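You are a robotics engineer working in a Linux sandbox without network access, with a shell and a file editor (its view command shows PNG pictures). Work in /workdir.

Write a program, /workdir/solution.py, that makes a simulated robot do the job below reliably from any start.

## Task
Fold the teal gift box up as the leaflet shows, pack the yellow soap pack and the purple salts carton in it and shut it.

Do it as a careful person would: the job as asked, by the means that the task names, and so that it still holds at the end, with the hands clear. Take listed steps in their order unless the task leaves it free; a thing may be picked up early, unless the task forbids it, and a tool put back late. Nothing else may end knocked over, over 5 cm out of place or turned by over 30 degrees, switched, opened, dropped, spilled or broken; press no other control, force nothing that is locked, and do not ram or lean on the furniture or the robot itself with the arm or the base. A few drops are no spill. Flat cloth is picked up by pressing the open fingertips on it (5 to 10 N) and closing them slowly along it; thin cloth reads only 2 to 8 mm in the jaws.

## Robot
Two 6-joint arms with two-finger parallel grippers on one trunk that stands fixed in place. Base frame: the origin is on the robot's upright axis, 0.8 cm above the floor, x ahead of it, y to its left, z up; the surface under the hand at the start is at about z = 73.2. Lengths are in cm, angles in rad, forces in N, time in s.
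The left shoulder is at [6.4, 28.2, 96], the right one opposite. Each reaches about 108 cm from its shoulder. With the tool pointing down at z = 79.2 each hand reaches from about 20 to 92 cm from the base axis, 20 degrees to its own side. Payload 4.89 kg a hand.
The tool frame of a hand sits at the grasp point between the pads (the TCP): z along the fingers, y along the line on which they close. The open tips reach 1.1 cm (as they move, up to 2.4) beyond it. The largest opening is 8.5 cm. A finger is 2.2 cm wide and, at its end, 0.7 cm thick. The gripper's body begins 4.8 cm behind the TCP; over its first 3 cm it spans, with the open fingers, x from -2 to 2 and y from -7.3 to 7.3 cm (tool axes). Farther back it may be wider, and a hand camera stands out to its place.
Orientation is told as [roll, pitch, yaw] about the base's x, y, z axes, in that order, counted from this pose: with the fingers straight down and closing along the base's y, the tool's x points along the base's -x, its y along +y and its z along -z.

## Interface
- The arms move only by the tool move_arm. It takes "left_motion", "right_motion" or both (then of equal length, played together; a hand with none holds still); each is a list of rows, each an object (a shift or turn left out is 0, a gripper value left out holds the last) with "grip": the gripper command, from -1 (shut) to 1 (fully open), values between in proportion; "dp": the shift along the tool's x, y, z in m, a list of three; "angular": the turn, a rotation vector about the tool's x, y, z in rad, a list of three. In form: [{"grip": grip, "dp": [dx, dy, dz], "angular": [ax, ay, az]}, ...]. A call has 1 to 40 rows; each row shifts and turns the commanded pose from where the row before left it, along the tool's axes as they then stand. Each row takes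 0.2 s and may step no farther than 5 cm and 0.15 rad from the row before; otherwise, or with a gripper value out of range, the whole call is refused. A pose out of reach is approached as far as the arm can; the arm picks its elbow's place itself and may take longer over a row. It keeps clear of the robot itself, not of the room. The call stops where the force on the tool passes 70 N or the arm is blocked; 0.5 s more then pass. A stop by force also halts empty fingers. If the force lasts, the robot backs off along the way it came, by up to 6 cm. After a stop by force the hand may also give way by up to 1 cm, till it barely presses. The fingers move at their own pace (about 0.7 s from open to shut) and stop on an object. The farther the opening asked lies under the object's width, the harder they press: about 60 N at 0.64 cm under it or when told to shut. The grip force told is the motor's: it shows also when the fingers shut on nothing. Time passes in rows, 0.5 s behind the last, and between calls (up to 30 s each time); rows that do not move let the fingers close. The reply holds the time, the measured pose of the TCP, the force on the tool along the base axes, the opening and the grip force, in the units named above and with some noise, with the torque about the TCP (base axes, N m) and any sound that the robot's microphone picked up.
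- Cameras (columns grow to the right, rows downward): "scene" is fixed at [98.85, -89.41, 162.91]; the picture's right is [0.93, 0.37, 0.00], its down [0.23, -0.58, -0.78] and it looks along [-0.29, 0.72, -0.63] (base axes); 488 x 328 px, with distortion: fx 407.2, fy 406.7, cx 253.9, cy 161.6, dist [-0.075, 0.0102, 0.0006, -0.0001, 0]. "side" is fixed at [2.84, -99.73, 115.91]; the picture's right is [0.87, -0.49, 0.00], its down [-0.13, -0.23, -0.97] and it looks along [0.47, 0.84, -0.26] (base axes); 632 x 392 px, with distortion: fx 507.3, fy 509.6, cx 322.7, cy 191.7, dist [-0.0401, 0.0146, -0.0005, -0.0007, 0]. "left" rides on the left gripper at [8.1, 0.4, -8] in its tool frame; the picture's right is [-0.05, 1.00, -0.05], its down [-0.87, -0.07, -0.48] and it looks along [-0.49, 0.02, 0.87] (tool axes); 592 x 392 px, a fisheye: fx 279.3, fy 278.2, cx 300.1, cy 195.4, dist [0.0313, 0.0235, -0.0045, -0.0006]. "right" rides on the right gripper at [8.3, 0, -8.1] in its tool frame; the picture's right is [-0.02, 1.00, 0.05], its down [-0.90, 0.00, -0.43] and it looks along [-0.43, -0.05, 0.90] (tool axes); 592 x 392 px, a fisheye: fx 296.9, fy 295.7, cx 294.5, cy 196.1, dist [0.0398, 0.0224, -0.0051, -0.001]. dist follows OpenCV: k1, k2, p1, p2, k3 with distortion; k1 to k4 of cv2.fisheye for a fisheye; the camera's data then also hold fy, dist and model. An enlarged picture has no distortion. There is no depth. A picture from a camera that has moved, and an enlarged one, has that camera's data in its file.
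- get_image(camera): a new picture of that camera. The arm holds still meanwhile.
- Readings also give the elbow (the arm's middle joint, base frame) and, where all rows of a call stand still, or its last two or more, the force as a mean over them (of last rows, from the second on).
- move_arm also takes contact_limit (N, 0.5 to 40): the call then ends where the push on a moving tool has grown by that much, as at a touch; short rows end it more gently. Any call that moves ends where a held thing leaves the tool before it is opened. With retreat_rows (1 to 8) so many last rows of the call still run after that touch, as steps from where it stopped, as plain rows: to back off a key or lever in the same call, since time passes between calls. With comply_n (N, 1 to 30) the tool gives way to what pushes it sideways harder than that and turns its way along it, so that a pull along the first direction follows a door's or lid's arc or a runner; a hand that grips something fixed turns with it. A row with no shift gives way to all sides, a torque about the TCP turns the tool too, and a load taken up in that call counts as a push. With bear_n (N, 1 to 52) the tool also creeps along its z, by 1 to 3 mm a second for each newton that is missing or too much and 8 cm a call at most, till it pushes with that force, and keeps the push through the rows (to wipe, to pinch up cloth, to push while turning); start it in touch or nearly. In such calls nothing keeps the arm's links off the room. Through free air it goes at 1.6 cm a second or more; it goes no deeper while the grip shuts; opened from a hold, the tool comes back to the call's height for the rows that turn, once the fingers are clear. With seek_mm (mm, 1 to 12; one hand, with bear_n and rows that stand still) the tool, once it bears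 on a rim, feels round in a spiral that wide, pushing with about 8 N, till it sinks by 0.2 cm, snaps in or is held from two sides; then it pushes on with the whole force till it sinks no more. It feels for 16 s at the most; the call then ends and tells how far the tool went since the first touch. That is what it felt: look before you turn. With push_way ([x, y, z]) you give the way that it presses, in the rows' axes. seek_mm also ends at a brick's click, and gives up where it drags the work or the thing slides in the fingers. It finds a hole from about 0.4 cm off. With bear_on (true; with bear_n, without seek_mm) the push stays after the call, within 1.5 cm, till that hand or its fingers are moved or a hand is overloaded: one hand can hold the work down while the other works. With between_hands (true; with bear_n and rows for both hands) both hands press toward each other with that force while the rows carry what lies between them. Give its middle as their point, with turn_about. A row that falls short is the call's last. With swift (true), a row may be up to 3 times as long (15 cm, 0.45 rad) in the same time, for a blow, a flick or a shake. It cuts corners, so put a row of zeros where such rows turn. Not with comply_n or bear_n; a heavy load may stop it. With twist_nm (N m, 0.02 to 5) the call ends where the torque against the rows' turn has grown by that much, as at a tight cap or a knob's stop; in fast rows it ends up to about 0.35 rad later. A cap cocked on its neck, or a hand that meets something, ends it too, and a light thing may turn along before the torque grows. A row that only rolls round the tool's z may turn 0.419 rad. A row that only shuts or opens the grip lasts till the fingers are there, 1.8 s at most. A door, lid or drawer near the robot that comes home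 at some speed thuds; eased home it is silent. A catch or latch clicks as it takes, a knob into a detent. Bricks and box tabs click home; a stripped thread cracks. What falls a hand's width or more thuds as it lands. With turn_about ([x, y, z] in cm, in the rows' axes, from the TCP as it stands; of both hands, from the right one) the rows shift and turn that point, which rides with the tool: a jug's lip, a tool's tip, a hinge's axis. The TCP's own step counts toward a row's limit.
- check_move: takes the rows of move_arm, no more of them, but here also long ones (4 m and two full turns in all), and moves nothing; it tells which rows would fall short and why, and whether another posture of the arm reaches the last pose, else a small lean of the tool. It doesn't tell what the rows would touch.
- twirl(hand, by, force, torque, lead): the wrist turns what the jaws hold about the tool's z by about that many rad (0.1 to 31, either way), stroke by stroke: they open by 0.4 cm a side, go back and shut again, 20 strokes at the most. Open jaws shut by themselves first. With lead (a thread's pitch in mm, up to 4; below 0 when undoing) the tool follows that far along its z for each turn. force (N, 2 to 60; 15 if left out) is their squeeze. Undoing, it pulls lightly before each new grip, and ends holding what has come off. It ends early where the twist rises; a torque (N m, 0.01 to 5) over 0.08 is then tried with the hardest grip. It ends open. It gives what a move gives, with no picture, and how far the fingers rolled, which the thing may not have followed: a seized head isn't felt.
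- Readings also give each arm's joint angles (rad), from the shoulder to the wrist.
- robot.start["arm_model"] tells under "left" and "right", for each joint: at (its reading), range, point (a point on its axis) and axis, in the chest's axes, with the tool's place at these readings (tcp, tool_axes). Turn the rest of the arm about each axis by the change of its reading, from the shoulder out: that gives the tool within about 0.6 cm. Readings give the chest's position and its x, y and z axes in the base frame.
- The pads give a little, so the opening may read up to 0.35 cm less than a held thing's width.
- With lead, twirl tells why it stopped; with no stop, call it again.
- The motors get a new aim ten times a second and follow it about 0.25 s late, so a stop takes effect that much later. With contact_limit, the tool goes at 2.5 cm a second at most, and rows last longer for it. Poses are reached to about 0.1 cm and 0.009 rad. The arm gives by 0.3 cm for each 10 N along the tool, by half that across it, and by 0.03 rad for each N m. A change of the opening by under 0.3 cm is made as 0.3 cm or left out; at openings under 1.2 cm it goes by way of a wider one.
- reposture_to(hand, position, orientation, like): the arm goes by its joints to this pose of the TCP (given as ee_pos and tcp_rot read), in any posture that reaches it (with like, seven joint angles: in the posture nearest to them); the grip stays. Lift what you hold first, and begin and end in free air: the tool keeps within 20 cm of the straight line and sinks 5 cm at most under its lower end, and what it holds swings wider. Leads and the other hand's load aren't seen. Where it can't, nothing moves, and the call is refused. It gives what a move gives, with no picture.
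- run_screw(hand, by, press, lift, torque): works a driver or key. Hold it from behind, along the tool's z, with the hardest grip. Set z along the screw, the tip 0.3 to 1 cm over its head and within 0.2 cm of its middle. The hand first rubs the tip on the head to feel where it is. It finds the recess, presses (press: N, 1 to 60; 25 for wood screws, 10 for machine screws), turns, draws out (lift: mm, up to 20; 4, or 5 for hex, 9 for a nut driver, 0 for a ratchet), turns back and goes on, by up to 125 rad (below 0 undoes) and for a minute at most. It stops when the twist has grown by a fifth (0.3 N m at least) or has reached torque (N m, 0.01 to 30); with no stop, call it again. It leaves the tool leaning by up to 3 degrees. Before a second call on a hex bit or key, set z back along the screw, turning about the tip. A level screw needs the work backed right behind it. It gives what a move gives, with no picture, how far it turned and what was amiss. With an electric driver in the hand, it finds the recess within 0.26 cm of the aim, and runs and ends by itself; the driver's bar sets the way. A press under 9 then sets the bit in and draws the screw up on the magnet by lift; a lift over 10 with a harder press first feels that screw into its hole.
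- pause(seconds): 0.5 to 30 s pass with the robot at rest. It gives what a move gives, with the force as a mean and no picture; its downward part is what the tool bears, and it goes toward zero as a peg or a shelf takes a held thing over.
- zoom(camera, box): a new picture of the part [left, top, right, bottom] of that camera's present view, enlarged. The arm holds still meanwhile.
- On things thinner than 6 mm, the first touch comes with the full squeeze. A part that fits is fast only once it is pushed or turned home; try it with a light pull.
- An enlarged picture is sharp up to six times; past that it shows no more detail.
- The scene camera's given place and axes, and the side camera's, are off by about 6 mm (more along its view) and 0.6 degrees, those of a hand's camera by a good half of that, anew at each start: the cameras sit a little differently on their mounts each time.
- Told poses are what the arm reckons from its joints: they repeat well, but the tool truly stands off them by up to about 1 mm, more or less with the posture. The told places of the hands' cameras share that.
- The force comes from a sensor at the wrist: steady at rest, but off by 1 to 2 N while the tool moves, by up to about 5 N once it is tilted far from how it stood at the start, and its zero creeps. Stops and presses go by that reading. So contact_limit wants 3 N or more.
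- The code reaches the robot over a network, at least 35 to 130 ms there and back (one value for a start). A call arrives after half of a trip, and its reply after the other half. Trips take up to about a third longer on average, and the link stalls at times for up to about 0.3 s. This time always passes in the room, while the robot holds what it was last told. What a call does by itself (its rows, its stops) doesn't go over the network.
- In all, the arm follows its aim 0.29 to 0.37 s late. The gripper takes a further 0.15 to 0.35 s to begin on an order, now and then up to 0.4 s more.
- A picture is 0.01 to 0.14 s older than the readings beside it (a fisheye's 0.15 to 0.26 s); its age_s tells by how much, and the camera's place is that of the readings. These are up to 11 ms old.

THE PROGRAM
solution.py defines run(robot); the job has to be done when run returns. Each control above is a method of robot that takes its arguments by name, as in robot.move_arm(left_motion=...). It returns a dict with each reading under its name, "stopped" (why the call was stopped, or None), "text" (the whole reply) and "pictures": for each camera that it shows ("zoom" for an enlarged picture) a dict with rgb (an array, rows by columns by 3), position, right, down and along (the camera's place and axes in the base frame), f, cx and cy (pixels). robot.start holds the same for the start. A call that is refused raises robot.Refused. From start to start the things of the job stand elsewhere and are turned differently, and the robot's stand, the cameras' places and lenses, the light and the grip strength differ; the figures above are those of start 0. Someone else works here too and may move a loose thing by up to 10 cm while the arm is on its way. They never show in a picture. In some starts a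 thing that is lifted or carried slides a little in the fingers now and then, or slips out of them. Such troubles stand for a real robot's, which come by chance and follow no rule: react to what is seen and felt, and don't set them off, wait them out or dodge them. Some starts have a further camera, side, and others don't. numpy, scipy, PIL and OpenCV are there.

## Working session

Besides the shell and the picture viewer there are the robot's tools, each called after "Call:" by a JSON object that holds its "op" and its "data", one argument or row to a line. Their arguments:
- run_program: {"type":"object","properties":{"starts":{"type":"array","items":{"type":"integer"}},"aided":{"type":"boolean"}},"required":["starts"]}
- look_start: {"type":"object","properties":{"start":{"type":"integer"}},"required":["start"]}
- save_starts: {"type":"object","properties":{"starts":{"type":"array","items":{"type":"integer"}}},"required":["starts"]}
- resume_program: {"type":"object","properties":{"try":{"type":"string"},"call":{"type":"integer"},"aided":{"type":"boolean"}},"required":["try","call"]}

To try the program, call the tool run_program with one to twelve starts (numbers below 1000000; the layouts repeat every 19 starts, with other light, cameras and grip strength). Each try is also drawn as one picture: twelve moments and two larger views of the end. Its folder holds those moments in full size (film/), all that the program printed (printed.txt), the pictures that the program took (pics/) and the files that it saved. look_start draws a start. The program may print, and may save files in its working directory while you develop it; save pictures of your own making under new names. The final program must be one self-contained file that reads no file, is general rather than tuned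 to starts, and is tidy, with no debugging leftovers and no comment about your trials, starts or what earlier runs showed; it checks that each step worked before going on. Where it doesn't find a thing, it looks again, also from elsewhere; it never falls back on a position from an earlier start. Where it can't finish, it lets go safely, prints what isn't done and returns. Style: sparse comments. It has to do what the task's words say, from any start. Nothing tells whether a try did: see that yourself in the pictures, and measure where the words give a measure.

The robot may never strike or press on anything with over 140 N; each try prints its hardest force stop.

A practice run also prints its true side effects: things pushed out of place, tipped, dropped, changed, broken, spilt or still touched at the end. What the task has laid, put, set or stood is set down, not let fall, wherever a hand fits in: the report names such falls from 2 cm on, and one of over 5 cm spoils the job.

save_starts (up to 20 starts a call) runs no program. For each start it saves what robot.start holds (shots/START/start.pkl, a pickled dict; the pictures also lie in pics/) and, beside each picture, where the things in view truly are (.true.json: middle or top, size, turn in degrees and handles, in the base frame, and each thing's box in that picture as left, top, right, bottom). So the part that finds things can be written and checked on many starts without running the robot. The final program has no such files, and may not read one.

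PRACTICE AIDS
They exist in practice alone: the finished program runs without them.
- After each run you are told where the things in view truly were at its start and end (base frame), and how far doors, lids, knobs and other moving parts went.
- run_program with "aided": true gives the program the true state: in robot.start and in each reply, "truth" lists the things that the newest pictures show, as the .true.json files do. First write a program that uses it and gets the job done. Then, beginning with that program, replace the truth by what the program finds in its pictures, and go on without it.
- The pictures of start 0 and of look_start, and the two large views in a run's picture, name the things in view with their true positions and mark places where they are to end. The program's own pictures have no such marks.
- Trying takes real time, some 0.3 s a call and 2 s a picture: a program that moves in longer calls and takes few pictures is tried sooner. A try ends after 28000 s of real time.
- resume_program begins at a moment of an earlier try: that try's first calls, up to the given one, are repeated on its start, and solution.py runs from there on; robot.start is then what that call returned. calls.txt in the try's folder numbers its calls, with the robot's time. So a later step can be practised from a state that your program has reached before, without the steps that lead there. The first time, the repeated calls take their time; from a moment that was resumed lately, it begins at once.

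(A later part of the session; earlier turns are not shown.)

```bash
cd /workdir && cat src/c_fold.py
```

```text
class Folder:
    """The strokes that fold the card, in the box frame. One hand holds the card down, the other folds."""

    def __init__(self, arms, box):
        self.arms, self.box = arms, box
        self.back, self.front = HANDS[::box.mirror]

    def at(self, point, rot, part=vec(0, 0, TIP), step=None):
        """The TCP's pose that puts `part` of the tool on `point` of the box frame."""
        pose = self.box.to_base(point - rot @ part), self.box.axes @ rot * vec(1, self.box.mirror, 1)
        return pose if step is None else pose + (step,)

    def push(self, hand):
        return -self.arms.force(hand) @ self.box.axes

    def above(self, pose, height):
        p, rot = pose[:2]
        return p + UP * max(0.0, self.box.origin[2] + height + TIP - p[2]), rot

    def raised(self, hand, height):
        return self.above(self.arms.aim[hand], height)

    def stroke(self, hand, path, opening=None, step=1.0, **options):
        if not self.arms.move(hand, path, opening, step=step, **options):
            raise Failed('the %s hand was stopped (%s)' % (hand, self.arms.trouble))

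    def ways(self, hand, goal, height):
        """Tracks up to a clear height and across to above the goal: straight, and bowed out to the hand's own side."""
        start, end = self.raised(hand, height), self.above(goal, height)
        rot = self.arms.halfway(hand, start[1], end[1])
        for bow in (0, 8, 16, 24):
            middle = (start[0] + end[0]) / 2 + vec(0, bow * OUTWARD[hand], 0)
            yield self.arms.sample(hand, [start, start, (middle, rot), end], 5, 17)

    def travel(self, goals, openings=None, height=8.0):
        """Takes the hands to above their goals by the quickest ways that keep them apart."""
        plans = []
        for tracks in itertools.product(*(self.ways(hand, goal, height) for hand, goal in goals.items())):
            plan = dict(zip(goals, tracks))
            plans.append(plan)
            if len(goals) == 2:
                plans += [{**plan, hand: [self.arms.aim[hand]] * len(plan[OTHER[hand]]) + plan[hand]} for hand in HANDS]
        plan = min(plans, key=lambda plan: max(map(len, plan.values())) - 15 * min(self.arms.gap(plan), 5))
        if self.arms.gap(plan) < min(0, self.arms.gap({hand: [self.arms.aim[hand]] for hand in HANDS}) - 0.5):
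            raise Failed('the hands are in each other\'s way')
        if not self.arms.play(plan, openings or dict.fromkeys(goals, 0), step=5, swift=True):
            raise Failed('a hand was stopped on its way (%s)' % self.arms.trouble)

    def rest_pose(self, hand):
        return self.at(vec(-4, -24 if hand == self.front else 36, 16), tool(180))

    def viewing_pose(self, hand, height=18):
        return self.at(vec(6, -1 if hand == self.front else 24, height), tool(180, 15, 0), np.zeros(3))

    def hold_pose(self, hand, u, v):
        return self.at(vec(u, v, CARD), tool(bearing(self.box.axes[1] * OUTWARD[hand]), 30), HEEL)

    def hold(self, hand, pose, newtons=30):
        """Presses the shut fingertips down at `pose`."""
        p, rot = pose
        idle = self.push(hand)[2]
        self.stroke(hand, [(p + UP * 0.8, rot, 3), (p - UP * (0.1 + newtons / 22), rot, 0.5)])
        missing = newtons - (idle - self.push(hand)[2])
        if abs(missing) > 0.3 * newtons:
            self.stroke(hand, [self.arms.shifted(hand, -UP * np.clip(missing / 22, -0.8, 0.8))], step=0.4)

    def edge_pose(self, hinge, out, reach, z=0.0, finger=1, roll=0):
        """The slightly open jaws placed by one finger's outer corner, and turned so that this finger leads."""
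        rot, across = turn(UP, 1.5 + 4 * finger) @ turn(heading(out), roll) @ tool(out), finger * (STRIDE / 2 + 0.7)
        point = hinge + heading(out) * reach + heading(out + 90) * across + UP * z
        return self.at(point, rot, vec(-PAD_HALF, -across, tip_reach(STRIDE)))

    def lift_edge(self, hand, hinge, out, length, newtons):
        """Swings a flat panel up by its cut edge.

        One finger presses on the edge and raises it a little by friction. The other one stays on the table
        meanwhile, so it gets behind the edge with some overlap, and takes over.
        """
        def pose(reach, z, *stance):
            return self.edge_pose(hinge, out, reach, table + z, *stance)

        way, idle, table, lap = heading(out), self.push(hand), 0.0, 0.6
        self.stroke(hand, [pose(length + 0.8, 1.2) + (2.5,), pose(length + 0.8, 0.4), pose(length + 0.8, -0.3) + (0.15,)], STRIDE)
        table, reach = (self.arms.pose(hand)[0] - pose(0, 0.1)[0])[2], length - 0.45
        self.stroke(hand, [pose(length + 0.8, 0), pose(reach, 0) + (0.25,)])
        reach -= np.clip((newtons - (idle - self.push(hand)) @ way) / 22, -0.3, 0.45)
        roll = np.degrees(lap / (STRIDE + 1.4))
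        path = [pose(reach, 0) + (0.15,), pose(reach, lap, 1, roll) + (0.2,), pose(reach - 0.1, 0, -1, roll) + (0.08,)]
        self.stroke(hand, path + [pose(reach * cos(a), reach * sin(a) - lap, -1, roll) for a in np.linspace(10, 49, 10)])
        if (idle - self.push(hand)) @ (way + UP) < 4:
            raise Failed('the finger slid off the edge')

    def bend_pose(self, hinge, out, length, a):
        """The finger's narrow side against the outside of a panel that stands at the angle a."""
        way = heading(out)
        along, outside = way * cos(a) + UP * sin(a), way * sin(a) - UP * cos(a)
        lean = np.interp(a, [15, 55, 165, 187], [0, 22, 22, 0])
        lap = 1.15
        rim = hinge + UP * CARD / 2 + along * length + outside * CARD / 2
        if a + lean >= 90:
            return self.at(rim - along * lap, tool(out, lean), LEADING)
        rim = rim - way * np.interp(a, [40, 65], [0.2, 0])
        return self.at(rim, tool(out, lean), LEADING - vec(0, 0, min(lap, rim[2] - 0.05)))

    def bend(self, hand, hinge, out, length, now, to, dwell=7):
        """Folds a panel that rests at the angle `now` over to `to` and lets it spring back."""
        way = heading(out)
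        start = max(14, now - 15)
        first = self.bend_pose(hinge, out, length, start)
        clear = first[0] + self.box.axes @ way * 0.9
        above = vec(*clear[:2], max(clear[2], self.arms.aim[hand][0][2]))
        angles = np.linspace(start, to, int((to - start) / 9) + 2)
        arc = [self.bend_pose(hinge, out, length, a) for a in angles]
        self.stroke(hand, [(above, first[1], 2), (clear, first[1], 1.5)] + arc, 0)
        self.arms.wait(dwell)
        self.stroke(hand, [self.bend_pose(hinge, out, length, a) for a in np.linspace(to, 0.45 * to, 6)], step=2)

    def side_grip(self, camera):
        a = self.box.angles['side', -1]
        return self.at(vec(-HALF_U - 3.5 * cos(a), 2.5, 2.2), tool(camera))

    def drag(self, hand, camera, route):
        """Slides the blank along `route` by its standing side."""
        self.stroke(hand, [self.side_grip(camera)], step=1.5)
        self.arms.set_opening(hand, 0)
        path = []
        for middle, yaw in route:
            self.box.place(middle, yaw)
            path.append(self.side_grip(camera))
        self.stroke(hand, path, step=2.5, loaded=True)
        self.arms.set_opening(hand, 3)

    def ear_pose(self, su, sv, a, z=1.2, gap=0.0):
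        along = vec(-su * sin(a), sv * cos(a), 0)
        outside = vec(su * cos(a), sv * sin(a), 0)
        point = vec(su * HALF_U, sv * EAR_V, z) + along * 4.2 + outside * (CARD / 2 + gap)
        return self.at(point, tool(bearing(outside), 8), LEADING)

    def ear_start(self, su, sv):
        return self.at(vec(su * (HALF_U + 5), sv * (EAR_V - 0.7), 1.2), tool(90 - 90 * su, 8), LEADING)

    def bend_ear(self, hand, su, sv, to):
        arc = [self.ear_pose(su, sv, a) for a in np.linspace(0, to, int(to / 8.3) + 2)]
        self.stroke(hand, [self.ear_start(su, sv) + (2.5,), self.ear_pose(su, sv, 0, gap=3)] + arc, step=1.5)
        self.arms.wait(5)
        self.stroke(hand, [self.ear_pose(su, sv, a) for a in np.linspace(to, 72, 8)], step=2)

    @staticmethod
    def inner_wall_point(wall, roll, reach):
        """On the outside of the inner wall, `reach` from its crease, with the front wall at `wall`."""
        def way(a):
            return vec(0, -cos(a), sin(a))
        strip = roll / 3
        return (vec(0, -HALF_V, CARD / 2) + way(wall) * WALL + way(wall + strip) * TOP_STRIP
                + way(wall + roll) * reach + way(wall + roll - 90) * CARD / 2)

    def raise_front(self, hand):
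        """From under its lip, stands the front wall up and creases the inner wall over."""
        def face(wall, roll, reach, lean=25):
            return self.at(self.inner_wall_point(wall, roll, reach), tool(270, lean), LEADING)

        path = [self.at(self.inner_wall_point(wall, roll, INNER), tool(270, lean), LEADING - UP * lap)
                for wall, roll, lean, lap in ((0, 16, 0, 1.35), (5, 25, 8, 1.8), (13, 36, 20, 2.3), (26, 40, 28, 2.7))]
        p, rot = path[0]
        clear = p - self.box.axes[:, 1] * 0.9
        path = [(vec(*clear[:2], self.arms.aim[hand][0][2]), rot, 2), (clear, rot, 1.5)] + path
        path += [face(*at) for at in ((40, 38, 2.3), (56, 35, 2.3), (72, 33, 2.5), (88, 30, 3), (90, 32, 3.7), (89, 52, 3.6),
                                      (88, 72, 3.5, 14), (87, 92, 3.3, 5))]
        self.stroke(hand, path, 0)
        self.arms.wait(3)
        self.stroke(hand, [self.at(vec(0, v, z), tool(270, 10), LEADING) for v, z in ((-5, 9), (-8, 10.5), (-13, 11))], step=2)

    def jaw_pose(self, v, z, lean, opening):
        """Jaws across the front wall, placed by the outer pad's lowest corner and leant clear of the other hand."""
        outer = vec(PAD_HALF, -opening / 2, tip_reach(opening))
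        return self.at(vec(-4.4, v, z), turn((1, 0, 0), lean) @ tool(180, 24), outer)

    def roll_in(self, hand):
        """Takes the front wall between the jaws and folds the inner wall down over the ears.

        The inner pad only ever slides toward the crease. That keeps the tabs high, so that they clear the floor.
        """
        path = [self.jaw_pose(v, z, 40, 5.5) for v, z in ((-21, 3.2), (-15.5, 3.8), (-12, 3.8), (FACE, 3.5))]
        self.travel({hand: path[0]}, {hand: 5.5})
        self.stroke(hand, path, step=1.4)
        stages = np.array([(3.5, 40, 5.5), (3.6, 26, 4.55), (3.6, 10, 3.6), (3.3, 0, 2.6), (3.3, 0, 1.4)])
        stages = np.vstack([np.linspace(a, b, 4)[1:] for a, b in zip(stages, stages[1:])])
        path = [self.jaw_pose(FACE, *stage) for stage in stages]
        self.stroke(hand, [self.arms.aim[hand]] + path + path[-1:], stages[:, 2], step=2)

    def seat_tabs(self, pinch):
        """One hand pinches the front wall together, the other presses on its top till the tabs click into the floor."""
        def pinching(z):
            return self.jaw_pose(FACE - 0.1, z, 0, 0.9)

        self.stroke(self.front, [pinching(3.3)] * 3, pinch)
        self.stroke(self.front, [pinching(2.1)], step=0.2)
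        p, rot = self.at(vec(5, -HALF_V + 0.45, WALL + 0.6), tool(90, 14, 0))
        self.travel({self.back: (p, rot)}, height=9)
        idle = self.push(self.back)[2]
        self.stroke(self.back, [(p + UP * 0.5, rot), (p - UP * 1.3, rot, 0.3)])
        for z in np.linspace(1.9, 1.4, 6):
            if self.arms.clicked or idle - self.push(self.back)[2] > 54:
                break
            self.arms.play({self.back: [self.arms.shifted(self.back, -UP * 0.45)], self.front: [pinching(z)]}, step=0.25)
        self.arms.set_opening(self.front, 3)
        if self.arms.clicked:
            self.arms.shift(self.back, -UP * np.clip((34 - idle + self.push(self.back)[2]) / 19, 0, 1.2), step=0.25)
        self.stroke(self.back, [self.raised(self.back, 9), self.rest_pose(self.back) + (4,)], step=2)
        self.arms.set_opening(self.front, 7.5)
        self.stroke(self.front, [self.raised(self.front, 9)], step=2)

    @staticmethod
    def lid_point(wall, lid, reach, outside=CARD / 2):
        def way(a):
            return vec(0, cos(a), sin(a))
        return vec(0, HALF_V, CARD / 2) + way(wall) * WALL + way(wall + lid) * reach + way(wall + lid - 90) * outside

    def wing_pose(self, wall):
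        """Jaws on the near wing, with the lid and the back wall raised as one."""
        swing, hinge = turn((1, 0, 0), wall), vec(0, HALF_V, CARD / 2)
        point = vec(-LID_HALF + 2.2 * sin(7), WALL + 8, 2.2)
        return self.at(hinge + swing @ point, swing @ turn((0, 1, 0), 7) @ tool(90, 28))

    def lift_lid(self, hand):
        """Lifts the lid by a wing till the back crease keeps it off the table."""
        grasp = self.wing_pose(0)
        self.travel({hand: grasp}, {hand: 3.5})
        self.stroke(hand, [grasp], step=2)
        self.arms.set_opening(hand, 0)
        self.stroke(hand, [self.wing_pose(wall) for wall in (3, 10, 18, 26, 34, 42, 50, 58, 62)], step=2.5)
        self.arms.wait(4)
        self.stroke(hand, [self.wing_pose(wall) for wall in (54, 46, 38, 30)], step=2.5)
        self.arms.set_opening(hand, 3.0)
        self.stroke(hand, [self.arms.shifted(hand, -self.arms.aim[hand][1][:, 2] * 6)], step=2)

    def lid_pose(self, wall, lid, lean, reach, lap=0.0):
        return self.at(self.lid_point(wall, lid, reach + lap), tool(90, lean), LEADING - UP * lap)

    def swing_lid(self, hand):
        """Gets under the lid, stands the back wall up, then slides down near the lid's crease and bends that."""
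        far = LID - 2.5
        first = self.lid_pose(12, 0, 35, far, 2.5)
        clear = (first[0] + self.box.axes[:, 1] * 6, first[1])
        self.travel({hand: clear}, height=19)
        path = [clear + (2.5,), first] + [self.lid_pose(wall, lid, 35, far, 2.5) for wall, lid in ((20, 0), (32, 3), (45, 8))]
        path += [self.lid_pose(wall, lid, 35, far) for wall, lid in ((55, 12), (66, 13), (77, 14), (86, 13))]
        self.stroke(hand, path + [self.lid_pose(87, 8, 30, PRESS_AT)], step=1.8)
        self.stroke(hand, [self.lid_pose(90, lid, 32 - lid / 3, PRESS_AT) for lid in (12, 22, 32, 42, 50)])

    def swing_creased_lid(self, hand):
        """Stands the back wall up under a lid that has sprung open, by a push just above the lid's crease."""
        path = [self.lid_pose(wall, 52, 25, 0.9) for wall in (30, 45, 55, 65, 75, 85, 93)]
        clear = (path[0][0] + self.box.axes[:, 1] * 3, path[0][1])
        self.travel({hand: clear}, height=19)
        self.stroke(hand, [clear + (2.5,)] + path + [self.lid_pose(90, 55, 14, PRESS_AT)], step=0.5)

    def guide_pose(self, lid, flap, lap, lean):
        """The finger's narrow side against the flap, ending `lap` below the flap's tip."""
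        a = 90 + lid + flap
        point = self.lid_point(90, lid, LID, 0) + vec(0, cos(a), sin(a)) * (FLAP + min(lap, 0)) + vec(0, sin(a), -cos(a)) * CARD / 2
        return self.at(point, tool(270, lean), LEADING - UP * max(lap, 0))

    def tuck(self, dwell):
        """One finger lowers the lid while the other steers the flap in behind the inner wall.

        Till the lid is well down its spring would drive the box off, so the holding finger only rolls out of the
        flap's way. It then pushes the flap by the tip, and lets it slide no sooner than it hangs straight down.
        """
        def front(v, z, lean):
            return self.at(vec(0, v, z), tool(270, lean), LEADING)

        def back(lid):
            return self.lid_pose(90, lid, max(0, 0.45 * (84 - lid)), PRESS_AT)

        keys = ((68, 66.5, 50, 1.3, 3), (63, 62, 90, 1.3, 3), (65, 63, 116, 1.3, 3), (73, 64, 115, 1, 4),
                (78, 70, 112, -0.6, 15), (84, 76, 108, -1.7, 15))
        p, rot = self.arms.pose(self.front)
        self.stroke(self.front, [(p, rot), self.at(self.box.to_box(p + rot @ SOLE), tool(270, 48), SOLE)])
        self.stroke(self.back, [back(58), back(68)])
        self.stroke(self.front, [front(-11.5, 6.6, 35), front(-11.5, 7.7, 3), self.guide_pose(*keys[0][1:]) + (0.7,)], step=2)
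        stages = np.vstack([np.linspace(a, b, 9)[1:] for a, b in zip(keys, keys[1:])])
        self.arms.play({self.back: [back(lid) for lid in stages[:, 0]], self.front: [self.guide_pose(*at) for at in stages[:, 1:]]})
        self.stroke(self.front, [front(-7.5, 6.4, 15) + (0.4,), front(-12, 8, 20)], step=2)
        self.stroke(self.back, [back(100)], step=0.15)
        self.arms.wait(dwell)
        self.arms.shift(self.back, UP * 1.5, step=0.15)
```

```bash
cd /workdir && cat src/b_box.py src/b_see.py src/b_item.py
```

```text
HALF_U, HALF_V, WALL = 7.15, 7.65, 5.32
EAR_V = 7.33
TOP_STRIP, INNER = 0.68, 5.15
LID, LID_HALF, WING, FLAP = 14.3, 6.71, 4.54, 4.4
LID_START = HALF_V + WALL
MIDDLE_V = 6.3
PRESS_AT = 4.5
STRIDE = 2.0
PACK_FRONT = -5.3
FACE = -HALF_V - 0.05
LEADING = vec(-PAD_HALF, 0, TIP)
HEEL = vec(PAD_HALF, 0, TIP)
SOLE = vec(-0.3, 0, TIP)


def cut_blank():
    """Each panel's parent, a point of its crease, its heading out of the crease and its outline when flat."""
    def band(half, v0, v1, end_half=None):
        return np.array([(-half, v0), (half, v0), (end_half or half, v1), (-(end_half or half), v1)])
    side = np.array([(7.15, -7.33), (12.47, -7.33), (12.47, 7.33), (7.15, 7.33)])
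    ear = np.array([(7.48, 7.33), (12.33, 7.33), (12.33, 11.3), (11.3, 13.3), (7.48, 13.3)])
    wing = np.array([(6.71, 13.55), (8.3, 14.1), (9.3, 15.2), (10.4, 16.8), (11.25, 18.5), (11.25, 24.8), (6.71, 26.55)])
    panels = {'floor': (None, vec(0, 0, 0), 0, band(7.15, -7.65, 7.65))}
    for name, parent, outline in (('front', 'floor', band(7.3, -7.65, -12.96)), ('strip', 'front', band(6.9, -12.96, -13.63)),
                                  ('inner', 'strip', band(6.9, -13.63, -18.8, 6.6)), ('back', 'floor', band(7.15, 7.65, 12.98)),
                                  ('lid', 'back', band(6.71, 12.98, 27.28)), ('flap', 'lid', band(6.2, 27.28, 31.68, 5.1))):
        panels[name] = (parent, vec(0, outline[0, 1], 0), 90 * np.sign(outline[0, 1]), outline)
    for su in (1, -1):
        panels['side', su] = ('floor', vec(su * HALF_U, 0, 0), 90 - 90 * su, side * (su, 1))
        panels['wing', su] = ('lid', vec(su * LID_HALF, LID_START + 8, 0), 90 - 90 * su, wing * (su, 1))
        panels['tab', su] = ('inner', vec(0, -18.8, 0), -90, band(1.75, -18.7, -19.1) + (su * 3.95, 0))
        for sv in (1, -1):
            panels['ear', su, sv] = (('side', su), vec(0, sv * EAR_V, 0), 90 * sv, ear * (su, sv))
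    return panels


PANELS = cut_blank()


def along_outline(corners, spacing=0.5):
    edges = zip(corners, np.roll(corners, -1, 0))
    return np.vstack([np.linspace(a, b, int(np.linalg.norm(b - a) / spacing) + 1, endpoint=False) for a, b in edges])


OUTLINES = {name: np.pad(along_outline(panel[3]), ((0, 0), (0, 1)), constant_values=CARD / 2) for name, panel in PANELS.items()}


class Box:
    """What is known of the box: where it lies and how far each crease is folded."""

    def __init__(self, origin, yaw):
        self.origin, self.yaw, self.mirror = np.array(origin, float), yaw, 1
        self.angles = dict.fromkeys(PANELS, 0.0)

    @property
    def axes(self):
        return np.column_stack([heading(self.yaw) * self.mirror, heading(self.yaw + 90), UP])

    @property
    def middle(self):
        return self.to_base(vec(0, MIDDLE_V, 0))

    def place(self, middle, yaw):
        self.origin[:2], self.yaw = (middle - heading(yaw + 90) * MIDDLE_V)[:2], yaw

    def to_base(self, points):
        return self.origin + points @ self.axes.T

    def to_box(self, points):
        return (points - self.origin) @ self.axes

    def folds(self):
        """For each panel the turn and the shift that bring it from flat to where it stands."""
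        folds = {None: (np.eye(3), np.zeros(3))}
        for name, (parent, hinge, out, _) in PANELS.items():
            rot, shift = folds[parent]
            if self.angles[name]:
                swing, pivot = turn(heading(out - 90), self.angles[name]), hinge + UP * CARD / 2
                rot, shift = rot @ swing, shift + rot @ (pivot - swing @ pivot)
            folds[name] = rot, shift
        return folds

    def faces(self, eye):
        """The outline of each panel's face that is turned toward `eye`, in the base frame."""
        folds, eye, axes, faces = self.folds(), self.to_box(eye), self.axes, []
        for name, outline in OUTLINES.items():
            rot, shift = folds[name]
            points = outline @ rot.T + shift
            faces.append(self.origin + (points + rot[:, 2] * CARD / 2 * np.tanh((eye - points[0]) @ rot[:, 2])) @ axes.T)
        return faces


LID_STATES = ((0, 0, 50), (25, 0, 50), (50, 5, 50), (45, 25, 50), (55, 55, 20), (55, 55, 60), (75, 60, 60), (80, 80, 90), (90, 90, 90))
CELL = 0.5
GRID = np.stack(np.meshgrid(np.arange(10, 125, CELL), np.arange(-80, 80, CELL), [0.0], indexing='ij'), -1)[:, :, 0]


def cells(points):
    """Base-frame points as (column, row) of the table map."""
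    return (points[..., 1::-1] - GRID[0, 0, 1::-1]) / CELL


def disc(radius):
    return cv2.getStructuringElement(cv2.MORPH_ELLIPSE, (2 * radius + 1, 2 * radius + 1))


def filled(shape, polygons):
    mask = np.zeros(shape[:2], np.uint8)
    for polygon in polygons:
        cv2.fillPoly(mask, [np.round(polygon * 16).astype(np.int32)], 1, shift=4)
    return mask


def depth_in(mask):
    return cv2.distanceTransform(mask.astype(np.uint8), cv2.DIST_L2, 5)


def lookup(image, pixels):
    return ndimage.map_coordinates(image, [pixels[..., 1], pixels[..., 0]], order=1, output=float)


class View:
    """A picture with its camera. `mount` is how that camera is shifted and turned on its bracket."""

    def __init__(self, picture, mount):
        self.picture, self.mount = picture, mount
        self.told_axes = np.array([picture['right'], picture['down'], picture['along']], float)
        self.rgb = cv2.GaussianBlur(np.asarray(picture['rgb'], np.float32), (0, 0), 0.7) + 4
        red, green, blue = self.rgb.transpose(2, 0, 1)
        self.tealness = np.clip((np.minimum(green, 1.15 * blue) - red) / np.maximum(green, blue), -0.1, 0.6)
        teal = (self.tealness > 0.24) & (green > 22) & (blue < 1.3 * green + 6)
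        wood = (red - blue > 0.09 * red) & (red > 45)
        neutral = cv2.morphologyEx((~teal & ~wood).astype(np.uint8), cv2.MORPH_OPEN, disc(3))
        neutral[[0, -1]] = neutral[:, [0, -1]] = 1
        self.known = (cv2.dilate(neutral, disc(2)) == 0).astype(np.float32)
        self.vote = np.where(teal, 1, -1) * self.known
        self.outside = cv2.GaussianBlur(np.maximum(depth_in(self.vote < 0) - 0.5, 0)
                                        - np.maximum(depth_in(self.vote > 0) - 0.5, 0), (0, 0), 0.8)

    @property
    def eye(self):
        return self.picture['position'] + self.mount[:3] @ self.told_axes

    def project(self, points):
        picture = self.picture
        x, y, z = np.moveaxis((points - self.eye) @ (turn(self.mount[3:], 1) @ self.told_axes).T, -1, 0)
        k = picture.get('dist', [0] * 5)
        if picture.get('model') == 'fisheye':
            r = np.hypot(x, y) + 1e-9
            t = np.minimum(np.arctan2(r, z), 1.6)
            scale = t * np.polyval([*k[3::-1], 1], t * t) / r
            x, y = x * scale, y * scale
        else:
            z = np.maximum(z, np.hypot(x, y) / 1.5)
            x, y = x / z, y / z
            r2 = x * x + y * y
            scale = np.polyval([k[4], k[1], k[0], 1], r2)
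            x, y = (x * scale + 2 * k[2] * x * y + k[3] * (r2 + 2 * x * x),
                    y * scale + k[2] * (r2 + 2 * y * y) + 2 * k[3] * x * y)
        return np.stack([picture['f'] * x + picture['cx'], picture.get('fy', picture['f']) * y + picture['cy']], -1)

    def rim_of(self, faces):
        """Which points of these outlines lie on the rim of their common silhouette, and in plain view."""
        pixels = [self.project(face) for face in faces]
        inside = depth_in(cv2.morphologyEx(filled(np.multiply(self.rgb.shape, 2), [2 * p for p in pixels]), cv2.MORPH_CLOSE, disc(5)))
        pixels = np.vstack(pixels)
        return (lookup(inside, 2 * pixels) < 2.2) & (lookup(self.known, pixels) > 0.9)


def search_box(box, views):
    """Puts the box where its footprint matches the teal in the pictures best."""
    votes = np.array([lookup(view.vote, view.project(GRID + UP * (box.origin[2] + CARD))) for view in views])
    votes = (votes.sum(0) / np.maximum(np.abs(votes).sum(0), 1)).astype(np.float32)
    best, half = (-np.inf,), 76
    padded = np.pad(votes, half)
    for box.yaw in range(0, 360, 4):
        faces = box.faces(box.origin + UP * 50)
        footprint = filled((2 * half + 1,) * 2, [(face - box.origin)[:, 1::-1] / CELL + half for face in faces])
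        pattern = 2.0 * footprint - cv2.dilate(footprint, disc(7))
        _, score, _, (column, row) = cv2.minMaxLoc(cv2.matchTemplate(padded, pattern.astype(np.float32), cv2.TM_CCORR))
        best = max(best, (score, box.yaw, row, column))
    box.yaw, box.origin[:2] = best[1], GRID[best[2], best[3], :2]


def fit_box(box, views, creases=(), mounts=()):
    """Lays the box's silhouette on the teal in the pictures. Returns the share of the seen rim that agrees."""
    start = np.r_[box.origin[:2], box.yaw, 0, [box.angles[c] for c in creases], np.ravel(mounts)]
    prior = np.r_[start[:4 + len(creases)], np.zeros(6 * len(mounts))]
    doubt = np.r_[1.5, 1.5, 4, 0.6, [10] * len(creases), [0.3] * 6 * len(mounts)]

    def misses(values):
        box.origin[:2], box.yaw, blur = values[:2], values[2], values[3]
        box.angles.update(zip(creases, values[4:]))
        for mount, value in zip(mounts, values[4 + len(creases):].reshape(-1, 6)):
            mount[:] = value
        seen = [lookup(view.outside, view.project(np.vstack(box.faces(view.eye))[rim])) for view, rim in zip(views, rims)]
        return np.r_[np.concatenate(seen) - blur, (values - prior) / doubt]

    values = start
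    for tolerance in (6, 2, 0.8):
        rims = [view.rim_of(box.faces(view.eye)) for view in views]
        values = least_squares(misses, values, bounds=(start - 3 * doubt, start + 3 * doubt), loss='cauchy', f_scale=tolerance,
                               x_scale=doubt, ftol=1e-4, max_nfev=30).x
        gaps = misses(values)[:-len(values)]
    return (np.abs(gaps) < 1.8).sum() / max(len(gaps), 60)


def coverage(box, views):
    """The teal pixels inside the box's silhouette, less the other ones."""
    return sum((filled(view.rgb.shape, [view.project(face) for face in box.faces(view.eye)]) * view.vote).sum() for view in views)


def search_folds(box, views, creases, choices):
    """Sets these creases to the angles at which the box's silhouette covers the teal best."""
    def merit(angles):
        box.angles.update(zip(creases, angles))
        return coverage(box, views) - 2 * np.abs(angles - expected).max()

    expected = np.array([box.angles[crease] for crease in creases])
    box.angles.update(zip(creases, max([expected, *np.reshape(choices, (-1, len(creases)))], key=merit)))


def search_ear(box, views, ear):
    """An ear that is folded in shows by its brown top edge on the teal, one that stands out in the silhouette."""
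    def line(angle):
        box.angles[ear] = angle
        rot, shift = box.folds()[ear]
        points = box.to_base(strips @ rot.T + shift)
        teal = np.array([lookup(view.tealness, view.project(points)) for view in views])
        flanks = np.maximum(teal[:, ::2] - teal[:, 1:2], 0)
        return flanks.min(1).mean() + 0.3 * flanks.mean()

    _, su, sv = ear
    strips = np.array([[(su * 12.33, sv * v, CARD / 2 + off) for v in np.linspace(8.3, 11.3, 16)] for off in (-0.45, 0, 0.45)])
    contrast, box.angles[ear] = max((line(angle), angle) for angle in range(11, 103))
    if contrast < 0.12:
        box.angles[ear] = -40
        search_folds(box, views, [ear], range(-50, 11, 10))


def search_lid(box, views):
    """Finds how far the lid is shut, and where the box is if it has slid off. Returns how well that agrees."""
    def merit(guess):
        box.origin[:], state = guess
        box.angles.update(zip(creases, state))
        return coverage(box, views)

    creases = ['back', 'lid', 'flap']
    around = [box.to_base(vec(u, v, 0)) for u in range(-9, 10, 3) for v in range(-24, 10, 3)]
    for places in ([box.origin.copy()], around):
        merit(max(itertools.product(places, LID_STATES), key=merit))
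        yaw, share = box.yaw, fit_box(box, views, creases[:2])
        if share > 0.7:
            break
        box.yaw = yaw
    return share


class Eyes:
    def __init__(self, arms):
        self.arms = arms
        self.mounts = {camera: np.zeros(6) for camera in HANDS + ('scene',)}
        self.first = [View(arms.robot.start['pictures'][camera], mount) for camera, mount in self.mounts.items()]

    def take(self, *cameras):
        self.arms.settle()
        return [View(self.arms.robot.get_image(camera=camera)['pictures'][camera], self.mounts[camera]) for camera in cameras]


SOAP, SALTS = 'soap pack', 'salts carton'
SIZES = {SOAP: vec(8.5, 5.4), SALTS: vec(10, 5)}
GRIP_FORCES = {SOAP: 10, SALTS: 2.5}
PACK_HEIGHT = 1.9
LABEL_SHARE = vec(0.8, 0.61)
SQUARE = np.array([(1, 1), (-1, 1), (-1, -1), (1, -1)], float)
SIDES = np.array([(s, t) if across else (t, s) for across in (0, 1) for s in (1, -1) for t in np.linspace(-0.75, 0.75, 13)])


def spread(points, place, yaw):
    """Points given along and across the heading `yaw`, as points of the base frame around `place`."""
    return place + points @ np.array([heading(yaw), heading(yaw + 90)])


class Pack:
    def __init__(self, name, top, yaw, size):
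        self.name, self.top, self.yaw, self.size = name, top, yaw, size

    def outline(self, margin=0.0):
        return spread(SQUARE * (self.size / 2 + margin), self.top, self.yaw)


def read_label(view, top, yaw):
    """Fits a white label in a coloured border near this pose. Returns how clear it is, and the pack."""
    def ring(values, share, gap):
        points = SIDES * share * SIZES[name] * values[3] / 2 + np.trunc(SIDES) * gap
        return view.project(spread(points, vec(*values[:2], top[2]), values[2]))

    def colours(pixels):
        return np.array([lookup(channel, pixels) for channel in channels])

    def steps(values, gap):
        edges = zip((LABEL_SHARE, 1), channels[:0:-1] if name == SOAP else channels[1:])
        return np.array([lookup(c, ring(values, share, -gap)) - lookup(c, ring(values, share, gap)) for share, c in edges])

    def misfit(values, gap):
        both = np.tanh(2 * steps(values, gap))
        return 9 * max(0, abs(values[3] - 1) - 0.12) - both.min(0).mean() - both.mean()

    channels, values, name = np.log(view.rgb.transpose(2, 0, 1)).copy(), vec(*top[:2], yaw, 1), SALTS
    red, green, blue = colours(np.vstack([ring(values, share, 0) for share in (0.7, 0.8, 0.9, 1)]))
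    if np.mean((blue - green > 0.12) & (red - green > -0.2)) < 0.2:
        name = SOAP
    nearby = itertools.product(*[np.linspace(-1.2, 1.2, 7)] * 2, (-5, 5), [0])
    values = min((values + offset for offset in nearby), key=lambda guess: misfit(guess, 0.5))
    for gap in (0.5, 0.2):
        simplex = np.vstack([values, values + gap * np.diag([1, 1, 12, -0.1])])
        values = minimize(misfit, values, (gap,), 'Nelder-Mead', options={'initial_simplex': simplex, 'xatol': 0.01}).x
    red, green, blue = np.median(colours(ring(values, LABEL_SHARE, 0.5)) - colours(ring(values, LABEL_SHARE, -0.4)), 1)
    fits = name == SALTS or (blue - green < -0.08 and -0.4 < green < 0.05 and abs(red - green - 0.06) < 0.14)
    sides = np.median(steps(values, 0.45).reshape(2, 4, -1), 2).clip(None, 0.6)
    return fits * np.sort(sides, None)[:3].mean(), Pack(name, vec(*values[:2], top[2]), values[2], SIZES[name] * values[3])


def find_packs(views, z):
    """The packs whose tops lie near the height z, each as the nearest camera that shows it well sees it."""
    def kernel(half, yaw):
        return filled((27, 27), [spread(SQUARE * half, 0, yaw)[:, 1::-1] / CELL + 13])

    found, yaws = {}, range(0, 180, 15)
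    for view in views:
        chart = lookup(np.log(view.rgb.min(2)), view.project(GRID + UP * z)).astype(np.float32)
        chart = cv2.morphologyEx(chart, cv2.MORPH_CLOSE, disc(2))
        scores = np.array([cv2.erode(chart, kernel((2.2, 0.4), yaw))
                           - cv2.dilate(chart, kernel((5.2, 2.9), yaw) - kernel((4.6, 2.3), yaw)) for yaw in yaws])
        best = cv2.GaussianBlur(scores.max(0), (0, 0), 0.7) * (np.linalg.norm(GRID, axis=-1) < 102)
        for _ in range(4):
            row, column = np.unravel_index(best.argmax(), best.shape)
            if best[row, column] < 0.03:
                break
            cv2.circle(best, (int(column), int(row)), 7, 0, -1)
            contrast, pack = read_label(view, GRID[row, column] + UP * z, yaws[scores[:, row, column].argmax()])
            merit = contrast / np.linalg.norm(view.eye - pack.top)
            if contrast > 0.1 and merit > found.get(pack.name, (0,))[0]:
                found[pack.name] = merit, pack
    return {name: pack for name, (_, pack) in found.items()}


def bare_table(box, packs, views):
    """A map of where the table's top shows or only the job's own things lie on it."""
    own = filled(GRID.shape, [cells(face) for face in box.faces(box.origin + UP * 50)])
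    around = cv2.dilate(own, disc(16)) > cv2.dilate(own, disc(4))
    bare = cv2.dilate(own, disc(1)) | filled(GRID.shape, [cells(pack.outline(1.5)) for pack in packs])
    for view in views:
        pixels = view.project(GRID + UP * box.origin[2]).astype(np.float32)
        colour = np.log(cv2.GaussianBlur(cv2.remap(view.rgb, pixels, None, cv2.INTER_LINEAR), (0, 0), 1) + 1)
        sample = around & (lookup(view.vote, pixels) < -0.9)
        if sample.sum() > 200:
            red, green, blue = (colour - np.median(colour[sample], 0)).transpose(2, 0, 1)
            alike = (np.abs(red - green) < 0.06) & (np.abs(green - blue) < 0.12) & (np.abs(green + 0.08) < 0.4)
            bare |= cv2.morphologyEx(alike.astype(np.uint8), cv2.MORPH_OPEN, disc(1))
    bare = cv2.morphologyEx(cv2.morphologyEx(bare, cv2.MORPH_CLOSE, disc(3)), cv2.MORPH_OPEN, disc(10))
    regions = cv2.connectedComponents(bare)[1]
    bare = regions == np.bincount(regions[own > 0]).argmax()
    _, regions, stats, _ = cv2.connectedComponentsWithStats((~bare).astype(np.uint8))
    return bare | (stats[regions, cv2.CC_STAT_AREA] < 24)
```

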